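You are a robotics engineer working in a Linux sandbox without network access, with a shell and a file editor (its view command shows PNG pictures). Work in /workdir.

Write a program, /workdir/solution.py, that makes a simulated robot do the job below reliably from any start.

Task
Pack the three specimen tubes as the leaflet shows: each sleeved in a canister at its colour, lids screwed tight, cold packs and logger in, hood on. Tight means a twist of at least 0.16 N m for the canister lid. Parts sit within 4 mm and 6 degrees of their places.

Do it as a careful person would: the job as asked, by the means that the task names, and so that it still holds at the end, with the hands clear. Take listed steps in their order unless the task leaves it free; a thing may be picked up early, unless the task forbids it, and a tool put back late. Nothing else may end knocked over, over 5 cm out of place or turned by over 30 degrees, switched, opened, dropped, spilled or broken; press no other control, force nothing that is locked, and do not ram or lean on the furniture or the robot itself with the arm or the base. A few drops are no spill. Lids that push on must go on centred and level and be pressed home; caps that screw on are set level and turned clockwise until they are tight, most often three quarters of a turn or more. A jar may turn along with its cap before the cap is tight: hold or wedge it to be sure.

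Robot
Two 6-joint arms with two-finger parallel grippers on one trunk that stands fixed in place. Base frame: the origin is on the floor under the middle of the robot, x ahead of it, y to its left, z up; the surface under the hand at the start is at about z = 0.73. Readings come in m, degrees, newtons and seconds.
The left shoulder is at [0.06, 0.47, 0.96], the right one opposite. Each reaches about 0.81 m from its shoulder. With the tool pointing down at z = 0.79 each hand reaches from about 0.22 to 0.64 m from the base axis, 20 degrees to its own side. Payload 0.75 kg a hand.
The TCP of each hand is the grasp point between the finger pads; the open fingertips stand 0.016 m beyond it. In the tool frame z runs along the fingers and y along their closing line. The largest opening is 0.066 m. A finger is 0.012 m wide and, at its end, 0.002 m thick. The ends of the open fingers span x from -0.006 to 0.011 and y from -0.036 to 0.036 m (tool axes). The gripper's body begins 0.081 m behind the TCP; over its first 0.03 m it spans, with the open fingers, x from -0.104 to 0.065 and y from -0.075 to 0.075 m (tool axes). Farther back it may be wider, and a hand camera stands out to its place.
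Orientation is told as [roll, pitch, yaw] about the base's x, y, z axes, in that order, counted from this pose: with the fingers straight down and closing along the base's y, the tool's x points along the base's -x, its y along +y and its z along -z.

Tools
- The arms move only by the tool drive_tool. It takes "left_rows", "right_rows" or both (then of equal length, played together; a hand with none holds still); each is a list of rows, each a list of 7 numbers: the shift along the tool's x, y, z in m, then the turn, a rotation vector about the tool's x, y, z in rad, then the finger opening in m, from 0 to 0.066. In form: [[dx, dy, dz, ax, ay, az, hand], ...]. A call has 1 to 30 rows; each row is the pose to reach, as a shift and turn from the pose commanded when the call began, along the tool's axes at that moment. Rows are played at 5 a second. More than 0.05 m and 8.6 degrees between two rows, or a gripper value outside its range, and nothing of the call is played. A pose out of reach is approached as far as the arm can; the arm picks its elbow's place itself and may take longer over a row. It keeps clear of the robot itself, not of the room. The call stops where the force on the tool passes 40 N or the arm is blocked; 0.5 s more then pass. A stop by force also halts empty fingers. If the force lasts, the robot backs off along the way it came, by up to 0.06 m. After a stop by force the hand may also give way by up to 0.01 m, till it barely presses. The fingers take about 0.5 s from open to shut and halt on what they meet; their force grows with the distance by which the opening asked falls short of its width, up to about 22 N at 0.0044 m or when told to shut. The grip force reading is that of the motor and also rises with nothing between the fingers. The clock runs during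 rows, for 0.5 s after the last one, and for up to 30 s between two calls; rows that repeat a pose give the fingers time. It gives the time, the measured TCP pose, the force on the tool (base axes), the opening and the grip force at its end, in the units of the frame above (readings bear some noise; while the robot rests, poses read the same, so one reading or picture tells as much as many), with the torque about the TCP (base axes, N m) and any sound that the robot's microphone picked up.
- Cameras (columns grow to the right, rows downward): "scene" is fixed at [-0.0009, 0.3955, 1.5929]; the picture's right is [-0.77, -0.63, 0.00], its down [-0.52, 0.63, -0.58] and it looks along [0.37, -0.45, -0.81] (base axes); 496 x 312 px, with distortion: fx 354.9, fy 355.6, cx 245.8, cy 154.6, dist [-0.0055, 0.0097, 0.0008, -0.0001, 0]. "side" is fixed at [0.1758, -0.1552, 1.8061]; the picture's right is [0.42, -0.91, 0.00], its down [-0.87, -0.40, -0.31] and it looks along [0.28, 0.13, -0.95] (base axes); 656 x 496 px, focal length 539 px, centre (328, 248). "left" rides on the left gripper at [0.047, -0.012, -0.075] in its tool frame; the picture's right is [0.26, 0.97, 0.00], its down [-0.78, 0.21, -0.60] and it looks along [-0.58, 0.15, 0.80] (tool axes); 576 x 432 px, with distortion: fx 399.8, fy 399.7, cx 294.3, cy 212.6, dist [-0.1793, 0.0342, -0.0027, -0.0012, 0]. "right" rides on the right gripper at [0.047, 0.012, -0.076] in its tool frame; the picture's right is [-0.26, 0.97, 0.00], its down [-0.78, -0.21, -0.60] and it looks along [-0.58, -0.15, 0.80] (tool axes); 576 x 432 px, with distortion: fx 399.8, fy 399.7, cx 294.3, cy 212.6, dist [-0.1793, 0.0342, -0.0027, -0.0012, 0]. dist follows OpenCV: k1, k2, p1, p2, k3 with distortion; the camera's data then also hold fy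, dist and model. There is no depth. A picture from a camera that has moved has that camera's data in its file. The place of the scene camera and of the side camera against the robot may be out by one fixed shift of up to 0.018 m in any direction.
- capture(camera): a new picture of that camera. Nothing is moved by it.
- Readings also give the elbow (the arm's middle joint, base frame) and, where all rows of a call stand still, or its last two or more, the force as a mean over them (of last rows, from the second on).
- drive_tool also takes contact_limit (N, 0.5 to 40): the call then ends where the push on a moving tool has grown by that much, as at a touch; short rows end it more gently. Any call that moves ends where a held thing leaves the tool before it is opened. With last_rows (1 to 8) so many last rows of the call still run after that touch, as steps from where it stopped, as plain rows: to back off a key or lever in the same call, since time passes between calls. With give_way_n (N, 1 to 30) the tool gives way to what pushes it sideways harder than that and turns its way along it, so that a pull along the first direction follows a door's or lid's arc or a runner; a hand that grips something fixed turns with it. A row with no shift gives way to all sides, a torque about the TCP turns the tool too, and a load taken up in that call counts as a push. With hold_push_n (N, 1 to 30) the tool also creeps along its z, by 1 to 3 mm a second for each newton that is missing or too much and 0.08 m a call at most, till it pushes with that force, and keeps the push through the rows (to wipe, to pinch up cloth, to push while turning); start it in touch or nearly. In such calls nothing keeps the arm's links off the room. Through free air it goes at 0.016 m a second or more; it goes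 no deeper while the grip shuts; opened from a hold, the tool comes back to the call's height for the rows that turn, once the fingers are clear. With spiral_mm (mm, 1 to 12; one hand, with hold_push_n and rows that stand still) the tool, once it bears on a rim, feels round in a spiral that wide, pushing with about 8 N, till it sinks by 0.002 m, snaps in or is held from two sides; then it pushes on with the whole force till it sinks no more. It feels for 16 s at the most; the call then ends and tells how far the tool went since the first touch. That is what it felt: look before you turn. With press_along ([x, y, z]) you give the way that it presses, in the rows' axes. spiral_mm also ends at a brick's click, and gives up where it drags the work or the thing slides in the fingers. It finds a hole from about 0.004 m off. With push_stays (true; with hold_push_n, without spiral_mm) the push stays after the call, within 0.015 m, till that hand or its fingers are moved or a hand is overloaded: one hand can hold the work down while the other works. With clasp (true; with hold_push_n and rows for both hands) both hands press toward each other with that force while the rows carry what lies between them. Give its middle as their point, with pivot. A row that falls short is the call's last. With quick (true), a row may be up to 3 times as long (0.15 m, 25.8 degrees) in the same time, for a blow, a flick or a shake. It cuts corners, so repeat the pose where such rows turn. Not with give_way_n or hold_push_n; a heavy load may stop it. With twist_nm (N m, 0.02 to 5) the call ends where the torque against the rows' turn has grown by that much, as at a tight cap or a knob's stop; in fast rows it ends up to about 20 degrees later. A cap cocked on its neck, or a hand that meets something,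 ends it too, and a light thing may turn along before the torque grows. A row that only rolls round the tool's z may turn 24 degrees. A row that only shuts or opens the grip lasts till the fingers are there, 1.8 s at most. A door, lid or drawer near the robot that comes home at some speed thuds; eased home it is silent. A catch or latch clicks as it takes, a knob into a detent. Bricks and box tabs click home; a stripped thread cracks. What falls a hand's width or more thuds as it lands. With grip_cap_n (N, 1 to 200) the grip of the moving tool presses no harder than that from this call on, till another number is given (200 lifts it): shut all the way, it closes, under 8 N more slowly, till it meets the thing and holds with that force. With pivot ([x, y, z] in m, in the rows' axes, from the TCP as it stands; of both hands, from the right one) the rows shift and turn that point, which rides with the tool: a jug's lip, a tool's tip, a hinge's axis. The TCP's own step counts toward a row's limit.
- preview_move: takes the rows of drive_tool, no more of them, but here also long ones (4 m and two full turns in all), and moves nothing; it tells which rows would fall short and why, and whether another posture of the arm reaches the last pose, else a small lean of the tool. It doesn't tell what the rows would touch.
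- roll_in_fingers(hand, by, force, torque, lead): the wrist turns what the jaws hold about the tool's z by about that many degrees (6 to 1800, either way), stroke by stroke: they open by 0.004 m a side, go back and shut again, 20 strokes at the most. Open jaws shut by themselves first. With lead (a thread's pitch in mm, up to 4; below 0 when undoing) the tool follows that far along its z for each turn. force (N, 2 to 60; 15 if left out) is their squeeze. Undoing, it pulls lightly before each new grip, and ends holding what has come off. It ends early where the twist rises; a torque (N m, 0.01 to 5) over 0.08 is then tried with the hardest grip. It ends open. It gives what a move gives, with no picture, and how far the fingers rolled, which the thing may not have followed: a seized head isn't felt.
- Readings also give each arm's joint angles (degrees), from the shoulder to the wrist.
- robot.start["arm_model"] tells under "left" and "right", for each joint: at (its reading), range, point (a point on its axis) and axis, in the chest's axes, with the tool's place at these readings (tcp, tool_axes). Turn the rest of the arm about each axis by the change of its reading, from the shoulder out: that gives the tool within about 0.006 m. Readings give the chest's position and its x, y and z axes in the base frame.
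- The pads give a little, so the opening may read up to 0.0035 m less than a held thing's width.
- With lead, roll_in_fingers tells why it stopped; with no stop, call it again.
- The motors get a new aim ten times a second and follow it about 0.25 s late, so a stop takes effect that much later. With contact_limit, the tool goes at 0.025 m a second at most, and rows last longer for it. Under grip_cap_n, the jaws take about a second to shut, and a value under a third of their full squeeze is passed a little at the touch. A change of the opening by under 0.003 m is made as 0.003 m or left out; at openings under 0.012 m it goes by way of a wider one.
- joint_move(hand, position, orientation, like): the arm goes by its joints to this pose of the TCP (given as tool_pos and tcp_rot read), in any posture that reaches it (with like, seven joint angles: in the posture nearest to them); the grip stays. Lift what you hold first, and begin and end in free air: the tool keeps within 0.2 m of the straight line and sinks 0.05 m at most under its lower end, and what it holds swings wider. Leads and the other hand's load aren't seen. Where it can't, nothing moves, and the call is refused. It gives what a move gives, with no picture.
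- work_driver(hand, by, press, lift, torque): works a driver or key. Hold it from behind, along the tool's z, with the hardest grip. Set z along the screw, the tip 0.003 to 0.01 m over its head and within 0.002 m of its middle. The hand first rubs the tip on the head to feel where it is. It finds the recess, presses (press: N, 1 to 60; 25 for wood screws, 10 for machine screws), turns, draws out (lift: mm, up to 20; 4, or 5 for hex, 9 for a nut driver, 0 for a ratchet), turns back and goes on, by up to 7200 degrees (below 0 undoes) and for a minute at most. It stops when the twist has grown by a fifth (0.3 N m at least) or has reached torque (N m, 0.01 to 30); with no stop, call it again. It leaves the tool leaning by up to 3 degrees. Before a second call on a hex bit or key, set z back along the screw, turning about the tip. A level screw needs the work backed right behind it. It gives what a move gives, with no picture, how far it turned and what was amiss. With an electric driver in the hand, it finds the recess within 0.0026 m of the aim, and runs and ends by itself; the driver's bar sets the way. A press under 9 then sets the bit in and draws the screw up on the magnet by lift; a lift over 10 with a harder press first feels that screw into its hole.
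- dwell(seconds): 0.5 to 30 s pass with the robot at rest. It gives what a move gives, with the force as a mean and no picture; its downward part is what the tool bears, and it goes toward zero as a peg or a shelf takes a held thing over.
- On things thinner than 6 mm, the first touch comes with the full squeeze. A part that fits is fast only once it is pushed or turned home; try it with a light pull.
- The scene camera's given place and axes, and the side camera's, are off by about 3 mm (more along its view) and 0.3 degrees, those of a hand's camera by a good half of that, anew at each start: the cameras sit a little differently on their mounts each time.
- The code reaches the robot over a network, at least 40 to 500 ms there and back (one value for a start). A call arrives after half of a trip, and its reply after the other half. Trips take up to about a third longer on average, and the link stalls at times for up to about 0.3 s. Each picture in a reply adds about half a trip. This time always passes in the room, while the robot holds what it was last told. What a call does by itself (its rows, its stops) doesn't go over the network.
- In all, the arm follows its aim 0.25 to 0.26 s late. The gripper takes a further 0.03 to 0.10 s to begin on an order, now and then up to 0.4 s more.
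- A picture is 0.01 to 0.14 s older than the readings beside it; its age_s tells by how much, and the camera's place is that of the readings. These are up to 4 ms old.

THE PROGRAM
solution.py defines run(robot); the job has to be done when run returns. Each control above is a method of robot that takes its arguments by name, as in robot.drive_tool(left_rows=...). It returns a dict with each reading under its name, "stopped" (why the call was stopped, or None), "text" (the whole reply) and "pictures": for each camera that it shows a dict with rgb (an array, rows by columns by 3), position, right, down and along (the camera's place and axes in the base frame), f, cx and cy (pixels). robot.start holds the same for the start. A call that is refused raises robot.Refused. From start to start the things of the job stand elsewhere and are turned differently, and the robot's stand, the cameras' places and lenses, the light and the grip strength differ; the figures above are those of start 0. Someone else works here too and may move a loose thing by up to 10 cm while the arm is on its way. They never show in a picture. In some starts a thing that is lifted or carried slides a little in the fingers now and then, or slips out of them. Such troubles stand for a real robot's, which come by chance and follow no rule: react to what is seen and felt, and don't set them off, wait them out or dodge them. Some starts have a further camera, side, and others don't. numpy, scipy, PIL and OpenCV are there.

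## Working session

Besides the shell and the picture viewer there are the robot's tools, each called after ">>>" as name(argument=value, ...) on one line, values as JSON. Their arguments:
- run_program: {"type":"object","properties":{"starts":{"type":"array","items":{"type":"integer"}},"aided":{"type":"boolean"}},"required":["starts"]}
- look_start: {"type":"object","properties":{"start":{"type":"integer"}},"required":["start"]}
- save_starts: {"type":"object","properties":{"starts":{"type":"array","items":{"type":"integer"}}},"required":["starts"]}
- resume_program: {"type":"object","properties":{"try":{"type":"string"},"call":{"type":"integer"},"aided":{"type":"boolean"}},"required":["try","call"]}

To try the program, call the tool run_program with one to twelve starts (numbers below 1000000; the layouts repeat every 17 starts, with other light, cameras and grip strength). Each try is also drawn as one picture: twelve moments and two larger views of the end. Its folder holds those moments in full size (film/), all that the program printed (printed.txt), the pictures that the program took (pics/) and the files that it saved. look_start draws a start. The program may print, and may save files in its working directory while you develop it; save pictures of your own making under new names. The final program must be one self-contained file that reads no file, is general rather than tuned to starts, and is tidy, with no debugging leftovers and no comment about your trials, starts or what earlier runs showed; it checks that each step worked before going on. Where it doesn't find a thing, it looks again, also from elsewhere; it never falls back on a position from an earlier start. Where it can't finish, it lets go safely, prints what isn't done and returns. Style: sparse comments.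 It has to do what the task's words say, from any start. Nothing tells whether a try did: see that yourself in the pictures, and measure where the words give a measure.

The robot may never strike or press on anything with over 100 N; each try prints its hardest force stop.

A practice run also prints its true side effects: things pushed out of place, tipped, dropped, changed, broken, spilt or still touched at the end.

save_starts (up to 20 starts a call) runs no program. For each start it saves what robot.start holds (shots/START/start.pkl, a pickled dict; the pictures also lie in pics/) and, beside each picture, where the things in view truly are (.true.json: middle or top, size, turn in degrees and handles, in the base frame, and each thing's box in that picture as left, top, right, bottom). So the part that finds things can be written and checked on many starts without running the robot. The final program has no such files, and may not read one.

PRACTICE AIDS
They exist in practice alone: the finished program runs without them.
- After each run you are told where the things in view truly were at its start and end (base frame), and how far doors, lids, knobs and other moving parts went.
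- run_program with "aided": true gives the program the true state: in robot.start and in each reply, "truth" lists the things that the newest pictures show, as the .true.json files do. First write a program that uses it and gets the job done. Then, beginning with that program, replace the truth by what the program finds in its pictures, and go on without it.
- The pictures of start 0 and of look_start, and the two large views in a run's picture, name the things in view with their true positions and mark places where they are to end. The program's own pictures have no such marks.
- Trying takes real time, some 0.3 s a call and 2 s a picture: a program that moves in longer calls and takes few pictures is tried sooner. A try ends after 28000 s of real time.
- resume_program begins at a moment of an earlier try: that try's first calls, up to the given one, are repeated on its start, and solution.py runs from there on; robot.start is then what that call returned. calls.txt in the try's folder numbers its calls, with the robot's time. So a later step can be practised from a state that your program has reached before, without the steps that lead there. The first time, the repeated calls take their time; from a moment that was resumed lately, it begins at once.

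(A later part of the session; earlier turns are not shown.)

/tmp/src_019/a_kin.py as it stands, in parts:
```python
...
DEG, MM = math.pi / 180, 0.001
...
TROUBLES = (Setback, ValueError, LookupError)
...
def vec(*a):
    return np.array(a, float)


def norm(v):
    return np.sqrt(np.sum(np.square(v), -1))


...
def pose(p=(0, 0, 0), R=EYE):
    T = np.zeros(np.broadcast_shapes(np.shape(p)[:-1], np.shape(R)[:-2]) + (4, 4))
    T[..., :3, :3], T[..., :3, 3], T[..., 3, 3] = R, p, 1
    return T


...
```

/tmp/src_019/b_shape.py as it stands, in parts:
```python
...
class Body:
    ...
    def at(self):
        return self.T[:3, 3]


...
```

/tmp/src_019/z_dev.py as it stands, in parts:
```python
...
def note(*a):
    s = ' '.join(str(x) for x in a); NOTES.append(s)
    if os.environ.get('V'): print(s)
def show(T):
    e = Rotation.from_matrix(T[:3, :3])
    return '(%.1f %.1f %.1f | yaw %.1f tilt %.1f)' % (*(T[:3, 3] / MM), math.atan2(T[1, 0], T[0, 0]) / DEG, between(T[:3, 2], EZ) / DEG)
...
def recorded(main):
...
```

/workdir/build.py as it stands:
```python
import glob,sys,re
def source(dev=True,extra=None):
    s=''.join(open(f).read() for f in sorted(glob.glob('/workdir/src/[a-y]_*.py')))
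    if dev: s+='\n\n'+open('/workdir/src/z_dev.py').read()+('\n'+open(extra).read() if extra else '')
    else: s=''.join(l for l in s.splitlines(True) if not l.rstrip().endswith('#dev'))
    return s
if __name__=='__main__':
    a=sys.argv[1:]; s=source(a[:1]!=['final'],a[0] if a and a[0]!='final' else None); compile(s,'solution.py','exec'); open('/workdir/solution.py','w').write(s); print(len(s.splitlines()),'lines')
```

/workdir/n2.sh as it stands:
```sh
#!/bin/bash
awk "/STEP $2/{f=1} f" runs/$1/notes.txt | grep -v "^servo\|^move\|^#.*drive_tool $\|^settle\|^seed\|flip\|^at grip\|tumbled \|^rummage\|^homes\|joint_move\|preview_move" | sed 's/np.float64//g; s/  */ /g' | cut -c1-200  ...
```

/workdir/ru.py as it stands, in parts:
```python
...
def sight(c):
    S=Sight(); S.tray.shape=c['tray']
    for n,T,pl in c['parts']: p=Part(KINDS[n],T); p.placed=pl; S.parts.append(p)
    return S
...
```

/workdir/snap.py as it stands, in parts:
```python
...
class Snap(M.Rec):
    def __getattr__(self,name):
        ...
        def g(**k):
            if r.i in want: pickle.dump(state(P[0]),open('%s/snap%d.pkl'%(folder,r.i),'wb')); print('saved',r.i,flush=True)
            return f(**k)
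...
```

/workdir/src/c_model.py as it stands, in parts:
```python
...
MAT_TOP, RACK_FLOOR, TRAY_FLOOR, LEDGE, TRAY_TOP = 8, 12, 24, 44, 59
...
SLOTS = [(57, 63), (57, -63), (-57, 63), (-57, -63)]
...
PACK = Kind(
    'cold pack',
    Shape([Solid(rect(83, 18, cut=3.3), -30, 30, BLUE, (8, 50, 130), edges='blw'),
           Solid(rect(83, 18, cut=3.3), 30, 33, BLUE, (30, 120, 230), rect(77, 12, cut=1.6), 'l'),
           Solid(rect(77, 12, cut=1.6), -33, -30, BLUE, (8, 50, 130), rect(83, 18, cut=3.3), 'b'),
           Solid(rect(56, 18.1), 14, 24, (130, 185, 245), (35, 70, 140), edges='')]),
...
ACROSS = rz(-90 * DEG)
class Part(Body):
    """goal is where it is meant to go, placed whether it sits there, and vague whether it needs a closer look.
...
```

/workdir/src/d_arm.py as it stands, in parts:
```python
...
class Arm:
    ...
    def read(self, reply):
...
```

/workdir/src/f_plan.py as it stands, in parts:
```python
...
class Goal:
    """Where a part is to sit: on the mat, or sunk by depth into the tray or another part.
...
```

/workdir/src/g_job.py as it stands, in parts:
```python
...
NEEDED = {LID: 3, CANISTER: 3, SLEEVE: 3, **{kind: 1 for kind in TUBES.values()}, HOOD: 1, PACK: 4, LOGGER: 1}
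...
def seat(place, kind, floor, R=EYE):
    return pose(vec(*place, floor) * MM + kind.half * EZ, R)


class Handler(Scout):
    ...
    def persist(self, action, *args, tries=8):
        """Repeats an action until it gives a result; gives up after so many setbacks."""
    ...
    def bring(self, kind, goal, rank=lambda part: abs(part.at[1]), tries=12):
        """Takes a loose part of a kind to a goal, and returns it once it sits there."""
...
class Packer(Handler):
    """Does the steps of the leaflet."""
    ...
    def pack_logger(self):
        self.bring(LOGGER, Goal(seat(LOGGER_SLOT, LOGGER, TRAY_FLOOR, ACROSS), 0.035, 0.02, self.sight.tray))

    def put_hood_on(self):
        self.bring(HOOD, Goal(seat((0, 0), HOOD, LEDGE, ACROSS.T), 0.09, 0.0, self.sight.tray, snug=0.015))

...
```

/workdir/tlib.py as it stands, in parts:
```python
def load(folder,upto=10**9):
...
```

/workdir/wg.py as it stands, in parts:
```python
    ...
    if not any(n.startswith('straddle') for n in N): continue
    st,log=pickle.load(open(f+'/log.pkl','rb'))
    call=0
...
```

```bash
cd /workdir; cat src/e_see.py
```

```text
# ---------------------------------------------------------------- seeing

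TABLE_HEIGHT = 0.73
ZONE = np.array([[-0.275, -0.56], [0.15, 0.52]])
ON_TABLE = np.array([[TABLE_FRONT * MM, ZONE[0, 1] - 0.03], [ZONE[1, 0], TABLE_LEFT * MM + 0.004]])
LEVELS = vec(0, MAT_TOP, RACK_FLOOR, TRAY_FLOOR, TRAY_TOP) * MM
LOOSE = covariance((3, 3, 3), (6, 6, 6))
HOLLOW = 0.125
FLIPS = pose(R=np.array([EYE, rx(math.pi), ry(math.pi), rz(math.pi)]))
SLID = covariance((2.5, 2.5, 0.2), (0.3, 0.3, 5))
SHIFTED = covariance((3, 3, 1), (1, 1, 4))
RACKED = covariance((2, 2, 0.5), (1, 1, 2))


def overhead(pic, xs, ys, z):
    """Pixels and tones of a level plane."""
    uv = pic.project(grid(xs, ys, [z])).reshape(len(xs), len(ys), 2)
    return uv, tone(pic.sample(uv)).astype(np.float32)


def find_bench(pic):
    """The world's pose in the base frame, from the green mat and the tray's holes, and how well they match."""
    cell = 0.004
    xs, ys = np.arange(-0.1, 1.05, cell), np.arange(-0.9, 0.9, cell)
    uv, shade = overhead(pic, xs, ys, TABLE_HEIGHT + MAT_TOP * MM)
    green = np.clip((shade[..., 2] / 2 - 0.75 * shade[..., 1] - 0.05) / 0.06, 0, 1) * pic.within(uv)
    light = np.maximum(overhead(pic, xs, ys, TABLE_HEIGHT + TRAY_TOP * MM)[1][..., 0], 4.4)
    cells = grid(np.arange(-75, 76), np.arange(-125, 126), [0]) * cell
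    best = (-1, None)
    for yaw in np.arange(-20, 20.1, 1) * DEG:
        local = cells @ rz(yaw)
        beyond = MAT.shape.solids[0].distance(local + MAT_TOP * MM * EZ)
        tray = (np.abs(local[:, :2]) < (0.074, 0.111)).all(1)
        mat = np.where(tray, -1.0, np.where(beyond < 1e-6, 1.0, -2.0 * (beyond < 0.05)))
        face = np.min([hole.distance(local[tray] + 0.05 * EZ) for hole in tray_shape(COLOURS).holes], 0) > 0.001
        holes = np.zeros(len(cells))
        holes[tray] = face - face.mean()
        mat, holes = (t.reshape(151, 251).astype(np.float32) for t in (mat, holes))
        score = (cv2.matchTemplate(green.astype(np.float32), mat, cv2.TM_CCORR) / np.sum(mat > 0)
                 + cv2.matchTemplate(light, holes, cv2.TM_CCORR) / np.sum(holes ** 2) / 2)
        i, j = np.unravel_index(score.argmax(), score.shape)
        if score[i, j] > best[0]:
            best = (score[i, j], pose((xs[i + 75], ys[j + 125], TABLE_HEIGHT), rz(yaw)))
    return best[1], best[0]


def likeness(seen, expected):
    chroma = 0.16 + 0.3 * norm(expected[..., 1:])
    d = seen - expected
    light = d[..., 0] / np.where(d[..., 0] < 0, 0.8, 0.6)
    return np.exp(-0.5 * (light ** 2 + (norm(d[..., 1:]) / chroma) ** 2))


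def resting(kind, up):
    T = levelled(pose(), up if up[2] > -1 else unit(up + 1e-9 * EY))
    return shifted(T, kind.height(T) * EZ)


def ground(xy):
    """Height of what a part would lie on."""
    x, y = xy[..., 0] / MM, xy[..., 1] / MM
    mat = (x > MAT_X[0]) & (x < MAT_X[1]) & (y > MAT_Y[0]) & (y < MAT_Y[1])
    return np.where((np.abs(x) < 76) & (np.abs(y) < 113), TRAY_TOP, mat * MAT_TOP) * MM


class Sight:
    """What is known of the bench, and the ways to learn more from pictures."""

    def __init__(self):
        self.tray = Body(tray_shape(COLOURS), slop=0.25 * MM)
        self.fixtures = [self.tray, MAT, TABLE] + RACKS
        self.parts = []
        self.stencils = {}

    def bodies(self, pic, *extra):
        return list(dict.fromkeys(self.fixtures + self.parts + pic.screens + list(extra)))

    def look(self, arm):
        """A picture from the hand's camera, placed by the fixtures that it shows."""
        pic = Picture(arm.robot.capture(camera=arm.name)['pictures'][arm.name])
        arm.sharpen(pic.read @ inv(arm.read_mount), 0.01)
        self.place_camera(pic, arm)
        return pic

    def place_camera(self, pic, arm):
        pic.q = arm.q
        expected, H = arm.camera(arm.q)
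        doubt = H @ arm.doubt @ H.T + VIEW_NOISE
        prior = np.linalg.inv(doubt)
        others = arm.other.bodies(grow=4.0)
        own = gripper_shape(round(arm.width, 3), 2.5)

        def put(T):
            pic.T, pic.screens = T, others + [Body(own, T @ inv(arm.mount))]

        put(expected)
        spread = pic.f[0] * (np.trace(doubt[3:, 3:]) + np.trace(doubt[:3, :3]) / 0.09) ** 0.5
        wide = spread > 10
        fits = []
        for T in self.sweep(pic, min(2 * spread, 72)) if wide else [expected]:
            put(T)
            stages = [covariance(5, 0.7), covariance(2.5, 0.3), covariance(1, 0.1)] if wide else [doubt]
            for stage in stages:
                outline = Outline(pic, self.bodies(pic), self.fixtures, 7.0)
                if len(outline) < 25:
                    break
                d, A, support = align([(outline, -outline.rates(pic, pic.T[:3, 3]), pic)], prior,
                                      gap(pic.T, expected), stage)
                put(nudged(pic.T, d))
            else:
                fits.append((support.mean(), support.sum(), pic.T, A))
        pic.support, count, T, A = max(fits, key=lambda fit: fit[0], default=(0, 0, expected, None))
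        pic.sure = pic.support > 0.4 and count > (60 if wide else 15)
        put(T if pic.sure else expected)
        if pic.sure:
            arm.learn(arm.q, T, A, prior @ gap(T, expected))

    def sweep(self, pic, reach):
        """The likeliest camera poses, by sliding and rolling the fixtures' outline over the picture."""
        outline = Outline(pic, self.bodies(pic), self.fixtures, 10.0)
        if len(outline) < 25:
            return []
        shade = tone(cv2.GaussianBlur(pic.rgb.astype(np.float32), (0, 0), 2)).astype(np.float32)
        slopes = [cv2.Sobel(shade, -1, 1, 0), cv2.Sobel(shade, -1, 0, 1)]
        shifts = grid(*[np.arange(-reach, reach + 1, 3)] * 2)
        found = []
        for roll in np.arange(-4, 4.1) * min(reach / 30, 2) * DEG:
            T = pic.T @ pose(R=rz(roll))
            uv = pic.project(outline.pts, T)[:, None] + shifts
            rise = sum(np.einsum('nkc,nc->nk', pic.sample(uv, slope), unit(outline.step) * outline.normal[:, k:k + 1])
                       for k, slope in enumerate(slopes))
            score = (np.tanh(1.5 * rise) * pic.within(uv)).sum(0)
            du, dv = shifts[score.argmax()] / pic.f
            found.append((score.max(), T @ pose(R=ry(-du) @ rx(dv))))
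        return [T for _, T in sorted(found, key=lambda f: -f[0])[:3]]

    def fit(self, part, pics, doubt, rounds=2):
        """Moves a part to where its edges show; returns how well they do on all sides of it."""
        start, prior = part.T, np.linalg.inv(doubt)
        for k in range(rounds):
            outlines = [(Outline(pic, self.bodies(pic, part), [part], 4.0, part in self.parts), pic) for pic in pics]
            terms = [(o, o.rates(pic, part.at), pic) for o, pic in outlines if len(o) > 5]
            part.seen = sum(len(term[0]) for term in terms)
            if part.seen < 12:
                return 0.0
            d, _, support = align(terms, prior, gap(part.T, start), doubt * 0.3 ** k)
            part.T = nudged(part.T, d)
        support = support * np.concatenate([np.ones(len(o)) if pic.mask is None else
                                            pic.sample(o.uv[None], pic.mask)[0] / 100 for o, _, pic in terms])
        outward = unit(np.vstack([J[:, :3] * np.sign(np.sum(J[:, :3] * (o.pts - part.at), 1))[:, None]
                                  for o, J, _ in terms])) @ part.T[:3, :3]
        sides = np.maximum(np.c_[outward, -outward], 0) ** 4
        shares = (support @ sides + support.mean()) / (sides.sum(0) + 1)
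        return float(np.exp(np.log(shares + 1e-3).mean()))

    def colour_match(self, part, pics):
        """How well the pixels that a part should cover have its colours."""
        found = []
        for pic in pics:
            uv = pic.project(apply(part.T, part.shape.corners))
            uv = uv if uv.min() > -900 else np.array([(0, 0), (pic.w, pic.h)])
            lo, hi = np.maximum(uv.min(0), 2), np.minimum(uv.max(0), (pic.w - 3, pic.h - 3))
            if (hi - lo).min() > 4:
                uv = grid(*(np.linspace(a, b, 22) for a, b in zip(lo, hi)))
                bodies = self.bodies(pic, part)
                _, colour, who = trace(bodies, pic.T[:3, 3], pic.rays(uv))
                on = who == bodies.index(part)
                found.append(likeness(tone(pic.sample(uv[None])[0]), tone(colour))[on])
        return np.concatenate(found).mean() if sum(map(len, found)) else 0.0

    def rest(self, part, pics):
        """Sets a part level on the surface under it where the pictures agree with that."""
        up = max(np.vstack([EYE, -EYE]), key=lambda axis: part.T[2, :3] @ axis)
        if part.kind.round and abs(up[2]) < 1:
            up = unit(part.T[2, :3] * (1, 1, 0))
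        T = levelled(part.T, up)
        foot = T[2, 3] - part.kind.height(T)
        under = ground(apply(T, part.kind.skin * 0.8))
        sunk = [z for z in LEVELS[2:4] if any(norm(T[:2, 3] - vec(*p) * MM) < 0.004
                                              for p in (POCKETS + SLOTS + [LOGGER_SLOT] if z > 0.02 else
                                                        TUBE_HOLES + RACK_SLOTS + [STAND]))]
        floor = sunk[0] if sunk and foot < sunk[0] + 0.01 else under.max()
        tilt = between(part.T[2, :3], up)
        if abs(foot - floor) < 4 * MM and tilt < (5 if sunk or np.ptp(under) == 0 else 2.5) * DEG:
            part.T = shifted(T, (floor - foot) * EZ)
            return self.fit(part, pics, SLID)
        propped = np.ptp(under) > 0 or clearance(apply(part.T, part.kind.skin), 0.0, RACKS + [self.tray]
                                                 + [p for p in self.parts if p is not part]) < 4 * MM
        return self.fit(part, pics, LOOSE * 0.3) * (0.9 if propped else 0.6)

    def judge(self, kind, T, pics, doubt=LOOSE):
        """A part fitted from a rough pose, and its merit."""
        part = Part(kind, T)
        if self.fit(part, pics, doubt) < 0.25:
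            return 0.0, part
        edges = self.rest(part, pics)
        return edges * self.colour_match(part, pics) ** 0.5 * min(1.0, part.seen / 40), part

    def merit(self, part, pics, doubt):
        return self.fit(part, pics, doubt, 3) * self.colour_match(part, pics) ** 0.15 * min(1.0, part.seen / 40)

    def strict_merit(self, part, pics):
        return self.merit(part, pics, LOOSE) * self.colour_match(part, pics) ** 0.35

    def best_fit(self, part, pics, starts, doubt, favour=0.04):
        """Fits a known part from each of some poses, until one does well; the first pose is favoured."""
        found = []
        for k, T in enumerate(starts):
            part.T = T
            merit = self.merit(part, pics, doubt)
            found.append((merit + favour * (k == 0), merit, part.T, part.seen))
            if found[-1][0] > 0.76:
                break
        _, merit, part.T, part.seen = max(found, key=lambda f: f[0])
        return merit

    def follow(self, body, pics, doubt):
        """Updates the pose of something that can only have shifted a little."""
        T = body.T
        if self.fit(body, pics, doubt) < 0.4:
            body.T = T

    def has_slid(self, part, pic):
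        """Whether a part fits a picture clearly better some way along one of its sides."""
        T = part.T
        starts = [shifted(T, length * MM * unit(axis * (1, 1, 0)))
                  for axis in T[:3, :3].T if abs(axis[2]) < 0.7 for length in (-13, 13, -26, 26)]
        self.best_fit(part, [pic], [T] + starts, SHIFTED, 0.08)
        there, part.T = part.at, T
        return norm(there - part.at) > 0.011

    def gone(self, pic):
        """The loose parts whose places a picture shows without them."""
        found = []
        for part in self.parts:
            if not part.holder and not part.placed:
                T = part.T
                merit = self.merit(part, [pic], SLID)
                if part.seen > 45 and merit < (0.38 if part.kind is HOOD else 0.2):
                    found.append(part)
                    note('gone', part.kind.name, show(T), round(merit, 2), part.seen)  #dev
                part.T = T
        return found

    def in_sight(self, part, pic, pts, normal):
        """Which points on a face of a part a picture shows, if it shows that face."""
        rays = pts.reshape(-1, 3) - pic.T[:3, 3]
        clear = trace(self.bodies(pic, part), pic.T[:3, 3], unit(rays))[0] > norm(rays) - 0.004
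        return clear.reshape(pts.shape[:-1]) & pic.within(pic.project(pts)) & (-unit(rays[0]) @ normal > 0.3)

    def hollowness(self, part, T, pic):
        """Evidence that the opening is where a pose has it: the shade then bends on the way out from the middle."""
        hole = part.shape.holes[0]
        rim, end = (hole.half[0] + part.shape.hi[0]) / 2, np.sign(hole.middle[2])
        spokes = rz(np.arange(96) * math.pi / 48)[:, None, :, 0] * np.linspace(rim - 0.012, rim + 0.001, 27)[:, None]
        pts = apply(T, spokes + end * part.kind.half * EZ)
        seen = self.in_sight(part, pic, pts[2::4, 1::3], end * T[:3, 2]).all(1)
        if seen.sum() <= 12:
            return 0.0
        light = tone(pic.sample(pic.project(pts)))[..., 0].reshape(24, 4, 9, 3).mean((1, 3))[seen]
        bend = np.median(np.ptp(light - np.linspace(light[:, 0], light[:, -1], 9).T, axis=1))
        return np.clip(math.log(bend / HOLLOW + 1e-6), -1.5, 1.5)

    def glow(self, part, T, pic):
        """Evidence that the logger's display is where a pose has it: it is lighter than the rest of that face."""
        pts = apply(T, grid(np.arange(-6, 7, 2), [-8], np.r_[20:27, -14:0:2]) * MM).reshape(7, 2, 7, 3).swapaxes(0, 1)
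        pts = pts.reshape(2, -1, 3)
        seen = self.in_sight(part, pic, pts, -T[:3, 1])
        if seen.sum(1).min() < 16:
            return 0.0
        display, case = (np.median(light[on]) for light, on in zip(tone(pic.sample(pic.project(pts)))[..., 0], seen))
        return np.clip((display - case - 0.35) / 0.2, -1.5, 1.5)

    def lettering(self, part, T, pic):
        """Evidence that a cold pack's top is where a pose has it: the white letters below it make a band less blue."""
        side = np.sign(T[:3, 1] @ (pic.T[:3, 3] - T[:3, 3]))
        pts = apply(T, grid(np.arange(-25, 26, 2), [9 * side], np.arange(8, 29, 2)) * MM).reshape(26, 11, 3)
        seen = self.in_sight(part, pic, pts, side * T[:3, 1]).all(1)
        if seen.sum() < 10:
            return 0.0
        red = np.log(pic.sample(pic.project(pts))[seen, :, 0] + 20).mean(0)
        ridge = max(red[k] - max(red[:k].min(), red[k + 1:].min()) for k in range(3, 9))
        return np.clip((ridge - 0.06) / 0.05, -0.5, 1.5)

    def turn_about(self, part, pics):
        """Turns a part about if its opening, display or letters prove to be elsewhere; returns whether it did."""
        sign = {LOGGER: self.glow, PACK: self.lettering}.get(part.kind, self.hollowness)
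        odds = part.odds + [sum(sign(part, T, pic) for pic in pics) for T in part.T @ FLIPS[:len(part.odds)]]
        best = int(odds.argmax()) if len(odds) else 0
< truncated lines 292-321 >
...cils:
            above = Picture(dict(rgb=np.zeros((400, 400, 3)), f=1200, cx=200, cy=200, position=EZ,
                                 right=EX, down=-EY, along=-EZ))
            part = Part(kind, resting(kind, up))
            outline = Outline(above, [part, Body(MAT.shape, pose(-MAT_TOP * MM * EZ), 0.0)], [part], 3.0)
            outline.keep(norm(outline.pts[:, :2]) < 0.06)
            outline.keep(np.linspace(0, len(outline) - 1, 24).astype(int))
            across = outline.normal[:, None] * (1, -1) * vec(-2.5, 2.5)[:, None] * MM
            self.stencils[key] = (outline.pts[:, None, :2] + across, outline.sides, outline.inner,
                                  np.median(outline.pts[:, 2]))
        return self.stencils[key]

    def unexplained(self, pic):
        """A mask of the picture that is low on known edges and parts, and nil where something is in the way."""
        bodies = self.bodies(pic)
        uv = grid(np.arange(3, pic.h, 6), np.arange(3, pic.w, 6))[:, ::-1]
        who = trace(bodies, pic.T[:3, 3], pic.rays(uv))[2]
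        worth = np.array([0 if b.slop is None else 50 if b in self.parts else 100 for b in bodies] + [100], np.uint8)
        mask = cv2.resize(worth[who].reshape(pic.h // 6, -1), (pic.w, pic.h), interpolation=cv2.INTER_NEAREST)
        for u, v in Outline(pic, bodies, self.fixtures, 4.0).uv:
            cv2.circle(mask, (round(u), round(v)), 3, 50, -1)
        return mask

    def seeds(self, kind, up, pic, box, floor):
        """Scores and rough poses at which a picture may show a part that rests this way up."""
        pts, tones, inner, height = self.stencil(kind, up)
        cell, rim = 0.002, 33
        xs, ys = (np.arange(a - rim * cell, b + rim * cell, cell) for a, b in box.T)
        uv, shade = overhead(pic, xs, ys, floor + height)
        worth, shade = (pic.sample(uv, pic.mask) * pic.within(uv)).ravel() / 100, shade.reshape(-1, 3)
        distinct, which = np.unique(tones.reshape(-1, 3).round(1) * inner.reshape(-1, 1), axis=0, return_inverse=True)
        like = np.array([likeness(shade, t) ** 0.5 if t.any() else np.ones(len(shade)) for t in distinct], np.float32)
        which = which.reshape(-1, 2)
        cells = grid(np.arange(rim, len(xs) - rim), np.arange(rim, len(ys) - rim)) @ (len(ys), 1)
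        cells = cells[pic.within(uv).ravel()[cells]]

        def scores(at, steps, picked):
            total = 0.0
            for (i, j), (a, b) in zip(steps[picked], which[picked]):
                edge = np.minimum(norm(shade[at + i] - shade[at + j]) / 0.35, 1)
                total = total + like[a, at + i] * like[b, at + j] * edge * np.minimum(worth[at + i], worth[at + j])
            return total / len(steps[picked])

        found = []
        for yaw in np.arange(0, 1 if kind.round and up[2] else 90 if kind is CANISTER and up[2] else 180, 7.5) * DEG:
            steps = np.round(pts @ rz(yaw)[:2, :2].T / cell).astype(int) @ (len(ys), 1)
            colour = sum(like[a, cells + i] * like[b, cells + j] * worth[cells + i]
                         for (i, j), (a, b) in zip(steps[::4], which[::4]))
            best = cells[colour > 1.5]
            best = best[np.argsort(-scores(best, steps, slice(1, None, 4)))[:400]]
            score = scores(best, steps, slice(None))
            for k in np.argsort(-score)[:40]:
                xy = vec(xs[best[k] // len(ys)], ys[best[k] % len(ys)])
                if score[k] > 0.25 and abs(ground(xy) - floor) < 0.01:
                    found.append((score[k], xy, yaw, up))
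        return found

    def relief(self, xs, ys, without=()):
        """Heights of what is known to stand on a grid."""
        sky = vec(xs.mean(), ys.mean(), 30)
        rays = unit(grid(xs, ys, [0]) - sky)
        bodies = [b for b in self.fixtures + [p for p in self.parts if not p.holder] if b not in without]
        return np.maximum(sky[2] + rays[:, 2] * trace(bodies, sky, rays)[0], 0).reshape(len(xs), -1)

    def evened(self, pic):
        """A copy of a picture without shadows and colour cast, with coarse maps of the known tones and depths."""
        uv = grid(np.arange(1.5, pic.h, 4), np.arange(1.5, pic.w, 4))[:, ::-1]
        far, colour, who = trace(self.bodies(pic), pic.T[:3, 3], pic.rays(uv))
        seen = tone(cv2.resize(pic.rgb, (pic.w // 4, pic.h // 4), interpolation=cv2.INTER_AREA))
        on = (who >= 0).reshape(*seen.shape[:2], 1)
        even, cast = copy.copy(pic), 0.0
        even.known, even.far = np.where(on, tone(colour).reshape(seen.shape), seen), far.reshape(seen.shape[:2])
        for reach in (20, 8, 8):
            trust = on * likeness(seen - cast, even.known)[..., None] ** 2
            sums = cv2.GaussianBlur(np.dstack([trust * (seen - even.known), trust]), (0, 0), reach)
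            cast = (sums[..., :3] + 0.05 * cast) / (sums[..., 3:] + 0.05)
        gain = cv2.resize(np.exp(-cast @ np.linalg.inv(TONE_AXES).T), (pic.w, pic.h))
        even.rgb = np.clip((pic.rgb + 20.0) * gain - 20, 0, 255).astype(np.uint8)
        return even

    def surprise(self, kind, pic):
        """Coarse maps of how much better than what is known each solid of a kind explains an evened picture."""
        seen = tone(cv2.resize(pic.rgb, pic.far.shape[::-1], interpolation=cv2.INTER_AREA))
        like = np.array([np.maximum(likeness(seen, tone(s.top)), likeness(seen, tone(s.wall)))
                         for s in kind.shape.solids])
        return np.log((like + 0.05) / (likeness(seen, pic.known) + 0.05))

    def rummage(self, kind, pics, box):
        """Rough poses at which the pictures may show a part that has tumbled and leans on something."""
        rng, cell, size = np.random.default_rng(0), 0.003, kind.shape.hi
        xs, ys = (np.arange(a - 0.09, b + 0.09, cell) for a, b in box.T)
        reliefs = cv2.erode(self.relief(xs, ys, RACKS), np.ones((5, 5))), cv2.dilate(self.relief(xs, ys), None)
        surprises = [self.surprise(kind, pic) for pic in pics]
        core = grid((-0.8, 0, 0.8), (-0.8, 0, 0.8), np.linspace(-0.9, 0.9, 5))
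        core[:, :2] *= np.where(core[:, :2].all(1) & kind.round, 0.7, 1)[:, None]
        core *= size
        solid = np.argmin([s.distance(core) for s in kind.shape.solids], 0)

        def rate(T):
            """Sets poses down, and tells how much of the pictures each explains."""
            T[:, :2, 3] = np.clip(T[:, :2, 3], *box)
            pts = apply(T, 1.15 * core)
            i, j = np.moveaxis(np.round((pts[..., :2] - (xs[0], ys[0])) / cell).astype(int), -1, 0)
            low, high = ((relief[i, j] - pts[..., 2]).max(1) for relief in reliefs)
            T[:, 2, 3] += np.clip(0, low - 0.002, high + 0.004)
            pts, total = apply(T, core), 0.0
            for pic, maps in zip(pics, surprises):
                uv, eye = pic.project(pts), pic.T[:3, 3]
                u, v = np.moveaxis(np.clip(uv, 0, (pic.w - 1, pic.h - 1)).astype(int) // 4, -1, 0)
                shown = pic.within(uv) & (norm(pts - eye) < pic.far[v, u] + 0.012)
                area = np.abs(unit(T[:, :3, 3] - eye)[:, None] @ T[:, :3, :3])[:, 0] @ unit(1 / size)
                total = total + area ** 0.5 * (maps[solid, v, u] * shown).mean(1)
            return total

        def scatter(T, count, shift, turn):
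            T = T[rng.integers(len(T), size=count)]
            turns = Rotation.from_rotvec(rng.normal(0, turn * DEG, (count, 3))).as_matrix()
            return pose(T[:, :3, 3] + rng.normal(0, shift * MM, (count, 3)), turns @ T[:, :3, :3])

        places = grid(*(np.arange(a, b + 0.001, 0.005) for a, b in box.T), (0.01, 0.035))
        batches = 6 + len(places) // 800
        rough = scatter(pose(places), 4000 * batches, 4, 150)
        scores, found = np.concatenate([rate(batch) for batch in np.split(rough, batches)]), []
        outlines = np.abs(rough[:, :3, :3] * size) @ np.ones(3)
        for _ in range(10):
            k = scores.argmax()
            near = (norm(rough[:, :3, 3] - rough[k, :3, 3]) < 0.015) & (norm(outlines - outlines[k]) < 0.012)
            T, score = rough[near], scores[near]
            for keep, shift, turn in ((8, 4, 15), (25, 3, 10), (15, 2, 6), (8, 1, 3)):
                T = scatter(T[np.argsort(-score)[:keep]], 600, shift, turn)
                score = rate(T)
            found.append((score.max(), T[score.argmax()]))
            scores[near] = -np.inf
        note('rummage', kind.name, [(round(score, 2), show(T)) for score, T in found])  #dev
        return [T for score, T in found if score > max(0.1, 0.5 * max(f[0] for f in found))]

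    def hunt_tumbled(self, kind, pics, box):
        """Adds a part that shows in the pictures in any pose at all."""
        def judged(T, doubt):
            part = Part(kind, T)
            self.fit(part, pics, doubt)
            merit = self.strict_merit(part, pics)
            corners = apply(part.T, kind.shape.corners)
            sunk = np.max(np.minimum(ground(corners), MAT_TOP * MM) - corners[:, 2])
            note('  tumbled', round(merit, 2), part.seen, show(part.T), round(sunk / MM))  #dev
            return merit * (not self.overlaps(part)) * np.interp(sunk / MM, (1.5, 6), (1, 0.75)), part

        pics = [self.evened(pic) for pic in pics]
        for pic in pics:
            pic.mask = self.unexplained(pic)
        found = sorted((judged(T, 3 * LOOSE) for T in self.rummage(kind, pics, np.clip(box, *ON_TABLE))),
                       key=lambda j: -j[0])
        found += [judged(T, LOOSE) for _, part in found[:2] for T in part.T @ FLIPS[1:2 if kind.round else 4]]
        for part in self.adopt(found, 1, least=0.42):
            part.vague = True
            return [part]
        return []

    def overlaps(self, part, nest=()):
        core = apply(part.T, np.vstack([part.kind.skin * 0.6, np.zeros(3)]))
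        solid = np.min([hole.distance(core) for hole in self.tray.shape.holes], 0) > 0
        buried = part.kind is not HOOD and np.any(solid & (clearance(core[:, None], 0.0, [self.tray]) < 0))
        return buried or clearance(core, 0.0, [p for p in self.parts if p is not part and p not in nest]) < 0

    def adopt(self, judged, count, nest=(), least=0.38):
        found = []
        for merit, part in sorted(judged, key=lambda j: -j[0]):
            if merit > least and len(found) < count and not self.overlaps(part, nest):
                self.parts.append(part)
                found.append(part)
                part.merit = merit
                part.vague = merit < 0.45 or (part.kind in (SLEEVE, LID, LOGGER) and part.T[2, 2] < 0.9)
        return found

    def hunt(self, kind, count, pics, ups, box=ZONE):
        """Adds up to count parts of a kind that show in the pictures, resting one of these ways up."""
        box, on_tray = np.clip(box, *ON_TABLE), np.clip(box, (-0.08, -0.12), (0.08, 0.12))
        seeds = []
        for pic in pics:
            pic.mask = self.unexplained(pic)
            for up, (area, floor) in itertools.product(ups, ((box, 4 * MM), (on_tray, TRAY_TOP * MM))):
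                seeds += self.seeds(kind, up, pic, area, floor)
        tried, judged = [], []
        for score, xy, yaw, up in sorted(seeds, key=lambda seed: -seed[0]):
            if len(tried) >= 3 * count + 2 * len(ups):
                break
            T = pose(np.r_[xy, ground(xy)], rz(yaw)) @ resting(kind, up)
            if any(u is up and norm(xy - at) < 0.02 for at, u in tried) or self.overlaps(Part(kind, T)):
                continue
            tried.append((xy, up))
            merit, part = self.judge_tilted(kind, T, pics)
            if merit > 0.15 and kind is not HOOD and (not up[2] or len(kind.turns) == 1):
                turns = [self.judge(kind, nudged(part.T, angle * DEG * np.eye(6)[5]), pics)
                         for angle in ((90, 180, 270) if kind is LID else (180,))]
                note('  flip', round(merit, 2), [round(m, 2) for m, _ in turns])  #dev
                merit, part = max((merit, part), *turns, key=lambda j: j[0])
            judged.append((merit, part))
            note('seed', kind.name, up, round(score, 2), round(merit, 2), show(part.T))  #dev
        for pic in pics:
            pic.mask = None
        return self.adopt(judged, count)

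    def hunt_at_home(self, kind, count, pics):
        places = [pose((x * MM, y * MM, RACK_FLOOR * MM + kind.half), ACROSS) for x, y in HOMES.get(kind, [])]
        judged = [(*self.judge(kind, T, pics, doubt), T) for T in places for doubt in (LOOSE, RACKED)]
        note('homes', kind.name, [(round(float(m), 2), round(norm(p.at - T[:3, 3]) / MM)) for m, p, T in judged])  #dev
        return self.adopt([(merit, part) for merit, part, T in judged
                           if norm(part.at - T[:3, 3]) < 4 * MM and self.cap_colour(part, pics)], count)

    def hunt_below(self, lost, pics):
        """Adds a lost part again if it has dropped straight down, or into the place that it was meant for."""
        kind, found = lost.kind, []
        floor = lost.kind.height(lost.T) + MAT_TOP * MM
        starts = [pose(np.r_[lost.at[:2], z], lost.T[:3, :3]) for z in np.arange(floor, lost.at[2] + 0.006, 0.008)[:12]]
        nest = [p for p in self.parts if p.placed and p.kind is not kind]
        for T in starts + ([lost.goal.seated(lost)] if lost.goal else []):
            part = Part(kind, T)
            merit = self.strict_merit(part, pics)
            holders = self.fixtures + [p for p in self.parts if not p.holder]
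            if clearance(apply(part.T, kind.skin), 0.0, holders) < 3 * MM:
                found.append((merit, part))
        note('below', kind.name, [round(m, 2) for m, _ in found])  #dev
        return self.adopt(found, 1, nest, 0.55 if kind is HOOD else 0.38)

    def reconsider(self, part, pics):
        """Adds a part again as it best fits new pictures, whichever way up that is; None if they do not show it."""
        kind, box = part.kind, part.at[:2] + [[-0.03], [0.03]]
        nest = [p for p in self.parts if p.placed and p.kind is not kind]
        least = 0.28 if self.merit(part, pics, LOOSE) > 0.5 else 0.38
        merit, known = self.strict_merit(part, pics), list(self.parts)
        rivals = [(merit + 0.05, part)] + [(p.merit, p) for p in self.hunt(kind, 1, pics, kind.ups, box)]
        self.parts = list(known)
        if max(merit for merit, _ in rivals) < 0.5:
            even = [self.evened(pic) for pic in pics]
            rivals = [(self.strict_merit(p, even) + 0.03, p) for _, p in rivals]
            rivals += [(p.merit, p) for p in self.hunt_tumbled(kind, pics, box)]
            self.parts = known
        note('  reconsider', [(show(p.T), round(m, 2)) for m, p in rivals])  #dev
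        return next(iter(self.adopt(rivals, 1, nest, least)), None)

    def cap_colour(self, part, pics):
        """Whether a tube's cap has the colour of its kind; true of other parts."""
        return part.kind not in TUBES.values() or part.kind is max(
            TUBES.values(), key=lambda kind: self.colour_match(Part(kind, part.T), pics))
```

```bash
cd /workdir; cat > mkx.py <<'EOF'
# mkx.py folder N [first step]: writes xr.py, a resume experiment from the snapshot after call N
import sys,pickle,base64,zlib,numpy as np
folder,N=sys.argv[1],int(sys.argv[2])
snap=pickle.load(open('%s/snap%d.pkl'%(folder,N),'rb'))
start=pickle.load(open(folder+'/log.pkl','rb'))[0]
start={k:v for k,v in start.items() if k not in('truth','text','arm_model')}
start['pictures']={n:{**p,'rgb':np.zeros((8,8,3),np.uint8)} for n,p in start['pictures'].items()}
blob=base64.b64encode(zlib.compress(pickle.dumps((snap,start)))).decode()
extra=open(sys.argv[3]).read() if len(sys.argv)>3 else ''
open('xr.py','w').write('''
import base64, zlib
SNAP, START0 = pickle.loads(zlib.decompress(base64.b64decode(%r)))
def restored(robot):
    global find_bench
    now, robot.start = robot.start, START0
    find_bench = lambda pic: (pose(), 0.0)
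    p = Packer(robot)
    robot.start = now
    kinds = {k.name: k for k in NEEDED}
    for arm, a in zip(p.arms, SNAP['arms']):
        for k, v in a.items(): setattr(arm, k, v)
        arm.read(now)
    for name, T, placed, holder, odds, vague, missing in SNAP['parts']:
        part = Part(kinds[name], T); part.placed, part.vague = placed, vague
        if len(odds) == len(part.odds): part.odds = odds
        if holder:
            part.holder = getattr(p, holder); part.holder.part = part
        (p.missing if missing else p.sight.parts).append(part)
        note('state', name, show(T), placed, holder, missing)
    p.labels, p.planner.unseen = SNAP['labels'], []
    return p
def before(p): pass
def main(robot):
    p = restored(robot)
    before(p)
    try:
        for place in sorted(SLOTS, key=lambda p: (-p[1], -p[0])):
            if any(q.kind is PACK and q.placed and norm(q.at[:2] - vec(*place) * MM) < 0.01 for q in p.sight.parts): continue
            note('STEP pack')
            goal = Goal(seat(place, PACK, TRAY_FLOOR, ACROSS), 0.035, 0.024, p.sight.tray, lean=True)
            p.bring(PACK, goal, lambda part: abs(part.T[2, 2]) > 0.5)
        p.pack_logger(); p.put_hood_on()
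        print('Packed')
    except TROUBLES as e:
        print('Stopped', e)
    p.missing = []
    for arm in p.arms: p.persist(p.withdraw, arm, tries=2)
run = recorded(main)
''' % blob + extra)
for q in snap['parts']: print(q[0], np.round(q[1][:3,3]*1000,1), np.round(q[1][2,:3],2), q[2:])
EOF
python mkx.py runs/019_start60 603; cat /tmp/snap60.txt /tmp/snap54.txt; ./n2.sh 019_start60 cold | head -120
```

```text
red tube [ 0.5 77.4 77.6] [-0.01 -0.01  1.  ] (True, None, array([], dtype=float64), False, False)
yellow tube [ 0.2 -0.8 77.9] [-0.01  0.01  1.  ] (True, None, array([], dtype=float64), False, False)
green tube [ -1.8 -77.2  77.9] [-0.01 -0.01  1.  ] (True, None, array([], dtype=float64), False, False)
cold pack [-57.   63.5  57.3] [-0.01  0.01  1.  ] (True, None, array([], dtype=float64), False, False)
cold pack [ 57.5 -63.6  56.2] [0.   0.01 1.  ] (True, None, array([], dtype=float64), False, False)
logger [-155.1  -60.2   46. ] [0. 0. 1.] (False, None, array([0., 0., 0., 0.]), np.False_, False)
lid [  0.6 -77.3 100.3] [ 0.   -0.02  1.  ] (True, None, array([ 0.        , -1.47240832]), np.False_, False)
lid [  0.9   0.3 101. ] [-0.02  0.03  1.  ] (True, None, array([ 0.        , -2.96877509]), np.False_, False)
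lid [  0.3  79.1 101.2] [ 0.02 -0.01  1.  ] (True, None, array([ 0.        , -0.88245236]), np.False_, False)
canister [ 0.3 78.  56.1] [-0.01 -0.01  1.  ] (True, None, array([], dtype=float64), False, False)
canister [ -1.1 -77.3  56. ] [-0.01  0.01  1.  ] (True, None, array([], dtype=float64), False, False)
canister [-0.1  1.1 55.8] [ 0.   -0.01  1.  ] (True, None, array([], dtype=float64), False, False)
sleeve [ 0.2 -0.6 65.3] [0.01 0.   1.  ] (True, None, array([ 0. , -3.5]), np.False_, False)
sleeve [ -0.9 -77.1  65.2] [0.02 0.01 1.  ] (True, None, array([ 0. , -3.5]), np.False_, False)
sleeve [ 0.5 77.9 65.2] [0.01 0.   1.  ] (True, None, array([ 0. , -3.5]), np.False_, False)
hood [  40.1 -294.5   70.8] [ 0. -0.  1.] (False, None, array([], dtype=float64), False, False)
cold pack [57.3 63.4 57.1] [ 0.01 -0.01  1.  ] (True, None, array([], dtype=float64), False, False)
cold pack [ -97.5 -229.5  151.1] [0.08 0.01 1.  ] (False, None, array([], dtype=float64), False, True)
saved 603
saved 630
ended Done('end')
STEP cold packs in
shove [10.51 -2.68 -0. ] right 0.066 (-271.5 -324.4 25.2 | yaw 150.0 tilt 160.0) [18.3 -4.7 0. 0. 0. 0. ]
lose cold pack (-241.5 -362.7 9.1 | yaw -104.3 tilt 89.9)
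#472 below cold pack []
#476 found cold pack (-241.5 -362.7 8.9 | yaw -103.7 tilt 89.9) 0.51
shove [10.45 -2.56 -0. ] right 0.066 (-271.6 -325.0 25.1 | yaw 150.0 tilt 160.0) [18.2 -4.5 0. 0. 0. 0. ]
lose cold pack (-241.5 -362.7 8.9 | yaw -103.7 tilt 89.9)
#484 below cold pack []
#488 found cold pack (-240.9 -363.4 8.9 | yaw -102.6 tilt 89.9) 0.51
plan cold pack 6.1 meet
#495 pick cold pack right 0.7 201 [-0.2 -1. 1.3 0.5 -0.1 0.3] (-241.2 -364.4 10.2 | yaw -102.3 tilt 89.8) tilt 14
straddle [2.3]
grasp cold pack 65.3
#502 measure cold pack 1 0.55 297 [-0.4 -0.2 -0.1 -1.4 0.7 -0.2] (-249.8 -363.1 29.7 | yaw -102.5 tilt 89.0)
plan cold pack 5.6 held meet
#509 measure cold pack 2 0.46 424 [-0.5 -0.7 -0.1 0.4 -0.8 -0.4] (-121.1 19.6 232.8 | yaw -160.8 tilt 35.7)
grasp cold pack 17.3
 gave 43 [ 2.9 0.9 -0.6]
#515 measure cold pack 2 0.51 284 [ 0.2 -0.7 -0.2 -0.1 -0.3 -0.2] (-120.1 17.4 238.2 | yaw -161.0 tilt 36.7)
plan cold pack 1.7 held goal
put cold pack left 2 (57.0 63.0 61.0 | yaw 90.0 tilt 0.0) rise 4 tilt 55
#522 measure cold pack 2 0.73 136 [ 0.1 -4.1 -0.4 -2.3 -0. 0.6] (57.2 59.2 105.0 | yaw 90.8 tilt 2.2)
#525 measure cold pack 2 0.72 141 [ 0. 0.1 0.1 -0.1 -0.1 -0.3] (56.3 63.7 103.6 | yaw 89.6 tilt 0.2)
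 down to 22 miss [-1.07 -0.62 0.07] [ 3.5 -1.8 -2. ] None
 down to 4 miss [-0.6 0.19 0.48] [ 1. -0.5 -1.3] None
#533 left cold pack 0.73 86 [ 0.3 0.4 0.1 0.7 -0.7 -0.8]
plan cold pack 3.5 goal
#536 pick cold pack right 0.6 84 [ 0.9 2.6 -0.6 -1.8 -0.2 0.1] (-96.2 -340.4 44.4 | yaw -89.8 tilt 1.8) tilt 14
grasp cold pack 17.3
#540 measure cold pack 1 0.27 74 [-0.2 -4. -2.1 -2.8 -0. 0.8] (-99.2 -344.1 69.6 | yaw -88.8 tilt 4.5)
plan cold pack 1.4 held goal
put cold pack right 2 (-57.0 63.0 61.0 | yaw -90.0 tilt 0.0) rise 4 tilt 14
#545 measure cold pack 2 0.55 186 [-0.4 -4.2 1. 1. -0.9 0.2] (-59.2 60.1 106.4 | yaw -89.6 tilt 1.4)
#548 measure cold pack 2 0.55 184 [ 0.2 -0.6 0. -0.3 -0.2 -0.3] (-57.3 63.4 106.6 | yaw -90.1 tilt 0.2)
 down to 22 miss [-0.69 1.65 1.11] [ 0.3 -0.5 -1.3] None
 down to 4 miss [-1.23 0.77 0.94] [ 1.3 1.2 -1.1] None
#557 left cold pack 0.64 159 [ 0. 0.5 0.3 0.4 -0.6 0.2]
plan cold pack 4.5 goal
#560 pick cold pack right 0.44 115 [ 0.5 0.6 -0.3 -0.2 -0.2 -1.4] (-96.8 -226.5 44.7 | yaw -91.7 tilt 0.3) tilt 7
grasp cold pack 17.3
#563 drive_tool stopped in row 7 (right hand): the held thing left the tool; the commanded pose is now the measured one
SETBACK stopped in row 7 (right hand): the held thing left the tool; the commanded pose is now the measured one 
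lose cold pack (-97.0 -225.9 75.8 | yaw -91.5 tilt 0.8)
#568 below cold pack [(0.43), (0.63), (0.39)]
plan cold pack 4.5 goal
#573 pick cold pack right 0.72 58 [ 0.6 0. 0.2 0.1 -0. 0.5] (-152.1 -227.3 45.2 | yaw -89.7 tilt 0.1) tilt 21
grasp cold pack 17.3
#577 measure cold pack 1 0.74 40 [ 0.1 -0.8 -0.1 -0.1 -0. -0.1] (-153.4 -226.4 73.1 | yaw -90.0 tilt 0.4)
plan cold pack 3.4 held goal
put cold pack right 2 (57.0 -63.0 73.0 | yaw 90.0 tilt 0.0) rise 16 tilt 21
#583 measure cold pack 2 0.7 121 [ 0.3 -0.8 0.2 0.1 -0.6 -0.1] (56.8 -65.8 105.3 | yaw 89.9 tilt 0.6)
 down to 22 miss [-1.24 1.13 -0.21] [-3.6 -0.6 -1.8] None
 down to 16 miss [-2.12 -0.06 -2.28] [ 4.6 2.1 -1. ] None
#590 left cold pack 0.65 86 [ 0.5 -0.6 -0.8 0.1 0.5 0.1]
plan cold pack 3.3 goal
#595 pick cold pack right 0.74 58 [ 0.1 0.5 0.1 -0.1 0. 0.2] (-97.7 -234.0 51.4 | yaw -92.6 tilt 9.7) tilt 3
grasp cold pack 17.3
#599 measure cold pack 1 0.68 68 [ 1.3 4.5 4.2 5.2 -0.1 -1.1] (-97.1 -229.8 83.3 | yaw -93.9 tilt 4.5)
plan cold pack 2.5 held goal
#600 drive_tool stopped in row 6 (right hand): the held thing left the tool; the commanded pose is now the measured one
SETBACK stopped in row 6 (right hand): the held thing left the tool; the commanded pose is now the measured one 
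lose cold pack (-97.5 -229.5 151.1 | yaw -94.0 tilt 4.4)
#605 below cold pack [(0.1), (0.15)]
#609 found cold pack (-79.4 -260.5 49.4 | yaw 89.4 tilt 130.6) 0.44
#617  reconsider [('(-79.4 -260.8 49.5 | yaw 90.0 tilt 130.7)', (0.54))]
inspect cold pack ('(-79.4 -260.8 49.5 | yaw 90.0 tilt 130.7)', (0.54))
plan cold pack 13.1 meet
#622 pick cold pack right 0.74 146 [-0.4 -1.1 0.7 0.4 0.1 0.6] (-79.7 -262.0 50.2 | yaw 90.7 tilt 130.7) tilt 44
straddle [9.1, 19.8]
grasp cold pack 0.0
lose cold pack (-79.7 -262.0 50.2 | yaw 90.7 tilt 130.7)
SETBACK missed the cold pack 
#632 below cold pack [(0.1), (0.12)]
#636 search ['cold pack'] [-0.28 -0.02 0.15 0.52]
#644 search ['cold pack'] [-0.28 -0.56 0.15 0.02]
#657 search ['cold pack'] [-0.28 -0.02 0.15 0.52]
#671 search ['cold pack'] [-0.28 -0.56 0.15 0.02]
#685 search ['cold pack'] [-0.28 -0.02 0.15 0.52]
#700 search ['cold pack'] [-0.28 -0.56 0.15 0.02]
#715 search ['cold pack'] [-0.28 -0.02 0.15 0.52]
#729 search ['cold pack'] [-0.28 -0.56 0.15 0.02]
#743 search ['cold pack'] [-0.28 -0.02 0.15 0.52]
#757 search ['cold pack'] [-0.28 -0.56 0.15 0.02]
#771 search ['cold pack'] [-0.28 -0.02 0.15 0.52]
#785 search ['cold pack'] [-0.28 -0.56 0.15 0.02]
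#799 SETBACK no cold pack is to be seen 
search ['cold pack'] [-0.28 -0.02 0.15 0.52]
#814 search ['cold pack'] [-0.28 -0.56 0.15 0.02]
#828 search ['cold pack'] [-0.28 -0.02 0.15 0.52]
#842 search ['cold pack'] [-0.28 -0.56 0.15 0.02]
#856 search ['cold pack'] [-0.28 -0.02 0.15 0.52]
#870 search ['cold pack'] [-0.28 -0.56 0.15 0.02]
#884 SETBACK no cold pack is to be seen 
search ['cold pack'] [-0.28 -0.02 0.15 0.52]
#899 search ['cold pack'] [-0.28 -0.56 0.15 0.02]
#913 search ['cold pack'] [-0.28 -0.02 0.15 0.52]
#927 search ['cold pack'] [-0.28 -0.56 0.15 0.02]
#942 search ['cold pack'] [-0.28 -0.02 0.15 0.52]
#956 search ['cold pack'] [-0.28 -0.56 0.15 0.02]
#970 SETBACK no cold pack is to be seen 
search ['cold pack'] [-0.28 -0.02 0.15 0.52]
#985 search ['cold pack'] [-0.28 -0.56 0.15 0.02]
#999 search ['cold pack'] [-0.28 -0.02 0.15 0.52]
#1013 search ['cold pack'] [-0.28 -0.56 0.15 0.02]
#1028 search ['cold pack'] [-0.28 -0.02 0.15 0.52]
#1042 search ['cold pack'] [-0.28 -0.56 0.15 0.02]
#1056 SETBACK no cold pack is to be seen 
search ['cold pack'] [-0.28 -0.02 0.15 0.52]
#1070 search ['cold pack'] [-0.28 -0.56 0.15 0.02]
#1084 search ['cold pack'] [-0.28 -0.02 0.15 0.52]
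#1098 search ['cold pack'] [-0.28 -0.56 0.15 0.02]
#1112 search ['cold pack'] [-0.28 -0.02 0.15 0.52]
#1126 search ['cold pack'] [-0.28 -0.56 0.15 0.02]
#1141 SETBACK no cold pack is to be seen 
search ['cold pack'] [-0.28 -0.02 0.15 0.52]
#1155 search ['cold pack'] [-0.28 -0.56 0.15 0.02]
#1169 search ['cold pack'] [-0.28 -0.02 0.15 0.52]
#1184 search ['cold pack'] [-0.28 -0.56 0.15 0.02]
#1198 search ['cold pack'] [-0.28 -0.02 0.15 0.52]
#1213 search ['cold pack'] [-0.28 -0.56 0.15 0.02]
```

```bash
cd /workdir; sed -n '598,606p' runs/019_start60/calls.txt | cut -c1-160; grep -n "^#60[0-5] " runs/019_start60/notes.txt; python build.py xr.py; ls -la solution.py
```

```text
598 1577.4 s drive_tool
599 1577.6 s capture
600 1581.3 s drive_tool
601 1583.0 s drive_tool
602 1585.5 s drive_tool
603 1586.4 s joint_move
604 1589.9 s drive_tool
605 1590.1 s capture
606 1594.2 s drive_tool
1313:#600 drive_tool stopped in row 6 (right hand): the held thing left the tool; the commanded pose is now the measured one
1315:#601 drive_tool 
1317:#602 drive_tool 
1318:#603 joint_move 
1320:#604 drive_tool 
1322:#605 capture right
2857 lines
-rw-r--r-- 1 agent agent 278462 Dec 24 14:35 solution.py
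```

>>> resume_program(try="019_start60", call=603, aided=true)

```text
start 60: the program ran to its end; ended at 1670 s after 19 calls; force stops 0; side effects: none; picture: runs/020_start60/film.png
truly, at the start (base frame, m): square canister middle [0.471, 0.305, 0.771], turned 24.0 degrees; absorbent sleeve middle [0.553, 0.311, 0.776], turned -36.0 degrees; red capped specimen tube middle [0.61, 0.22, 0.786], turned -90.0 degrees; square canister middle [0.455, 0.22, 0.771], turned -90.0 degrees; absorbent sleeve middle [0.522, 0.212, 0.776], turned -146.0 degrees; yellow capped specimen tube middle [0.61, 0.14, 0.786], turned -90.0 degrees; square canister middle [0.46, 0.11, 0.771], turned -32.0 degrees; absorbent sleeve middle [0.553, 0.109, 0.776], turned -38.0 degrees; green capped specimen tube middle [0.61, 0.3, 0.786], turned -90.0 degrees; slim cold pack middle [0.264, -0.432, 0.739], turned 76.0 degrees; slim cold pack middle [0.352, -0.297, 0.775], turned -90.0 degrees; slim cold pack middle [0.408, -0.413, 0.775], turned -90.0 degrees; slim cold pack middle [0.408, -0.297, 0.775], turned -90.0 degrees; temperature logger middle [0.35, -0.13, 0.776], turned -90.0 degrees; shipper hood middle [0.545, -0.365, 0.801], turned -90.0 degrees; canister lid middle [0.349, 0.327, 0.763], turned -141.0 degrees
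truly, at the end (base frame, m): square canister middle [0.505, 0.009, 0.787], turned -90.0 degrees; absorbent sleeve middle [0.505, 0.01, 0.796], turned -65.0 degrees; red capped specimen tube middle [0.505, 0.009, 0.808], turned -102.0 degrees; square canister middle [0.505, -0.07, 0.787], turned 91.0 degrees; absorbent sleeve middle [0.504, -0.07, 0.796], turned -125.0 degrees; yellow capped specimen tube middle [0.505, -0.07, 0.808], turned -76.0 degrees; square canister middle [0.504, -0.147, 0.787], turned -91.0 degrees; absorbent sleeve middle [0.505, -0.147, 0.796], turned -114.0 degrees; green capped specimen tube middle [0.504, -0.147, 0.808], turned 143.0 degrees; slim cold pack middle [0.561, -0.007, 0.787], turned -90.0 degrees; slim cold pack middle [0.562, -0.132, 0.787], turned 90.0 degrees; slim cold pack middle [0.447, -0.006, 0.787], turned -90.0 degrees; slim cold pack middle [0.425, -0.33, 0.779], turned -90.0 degrees; temperature logger middle [0.35, -0.13, 0.776], turned -90.0 degrees; shipper hood middle [0.547, -0.365, 0.801], turned -90.0 degrees; canister lid middle [0.505, 0.009, 0.832], turned 144.0 degrees
Stopped no room to push the cold pack
cpu 232 setbacks 12
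```

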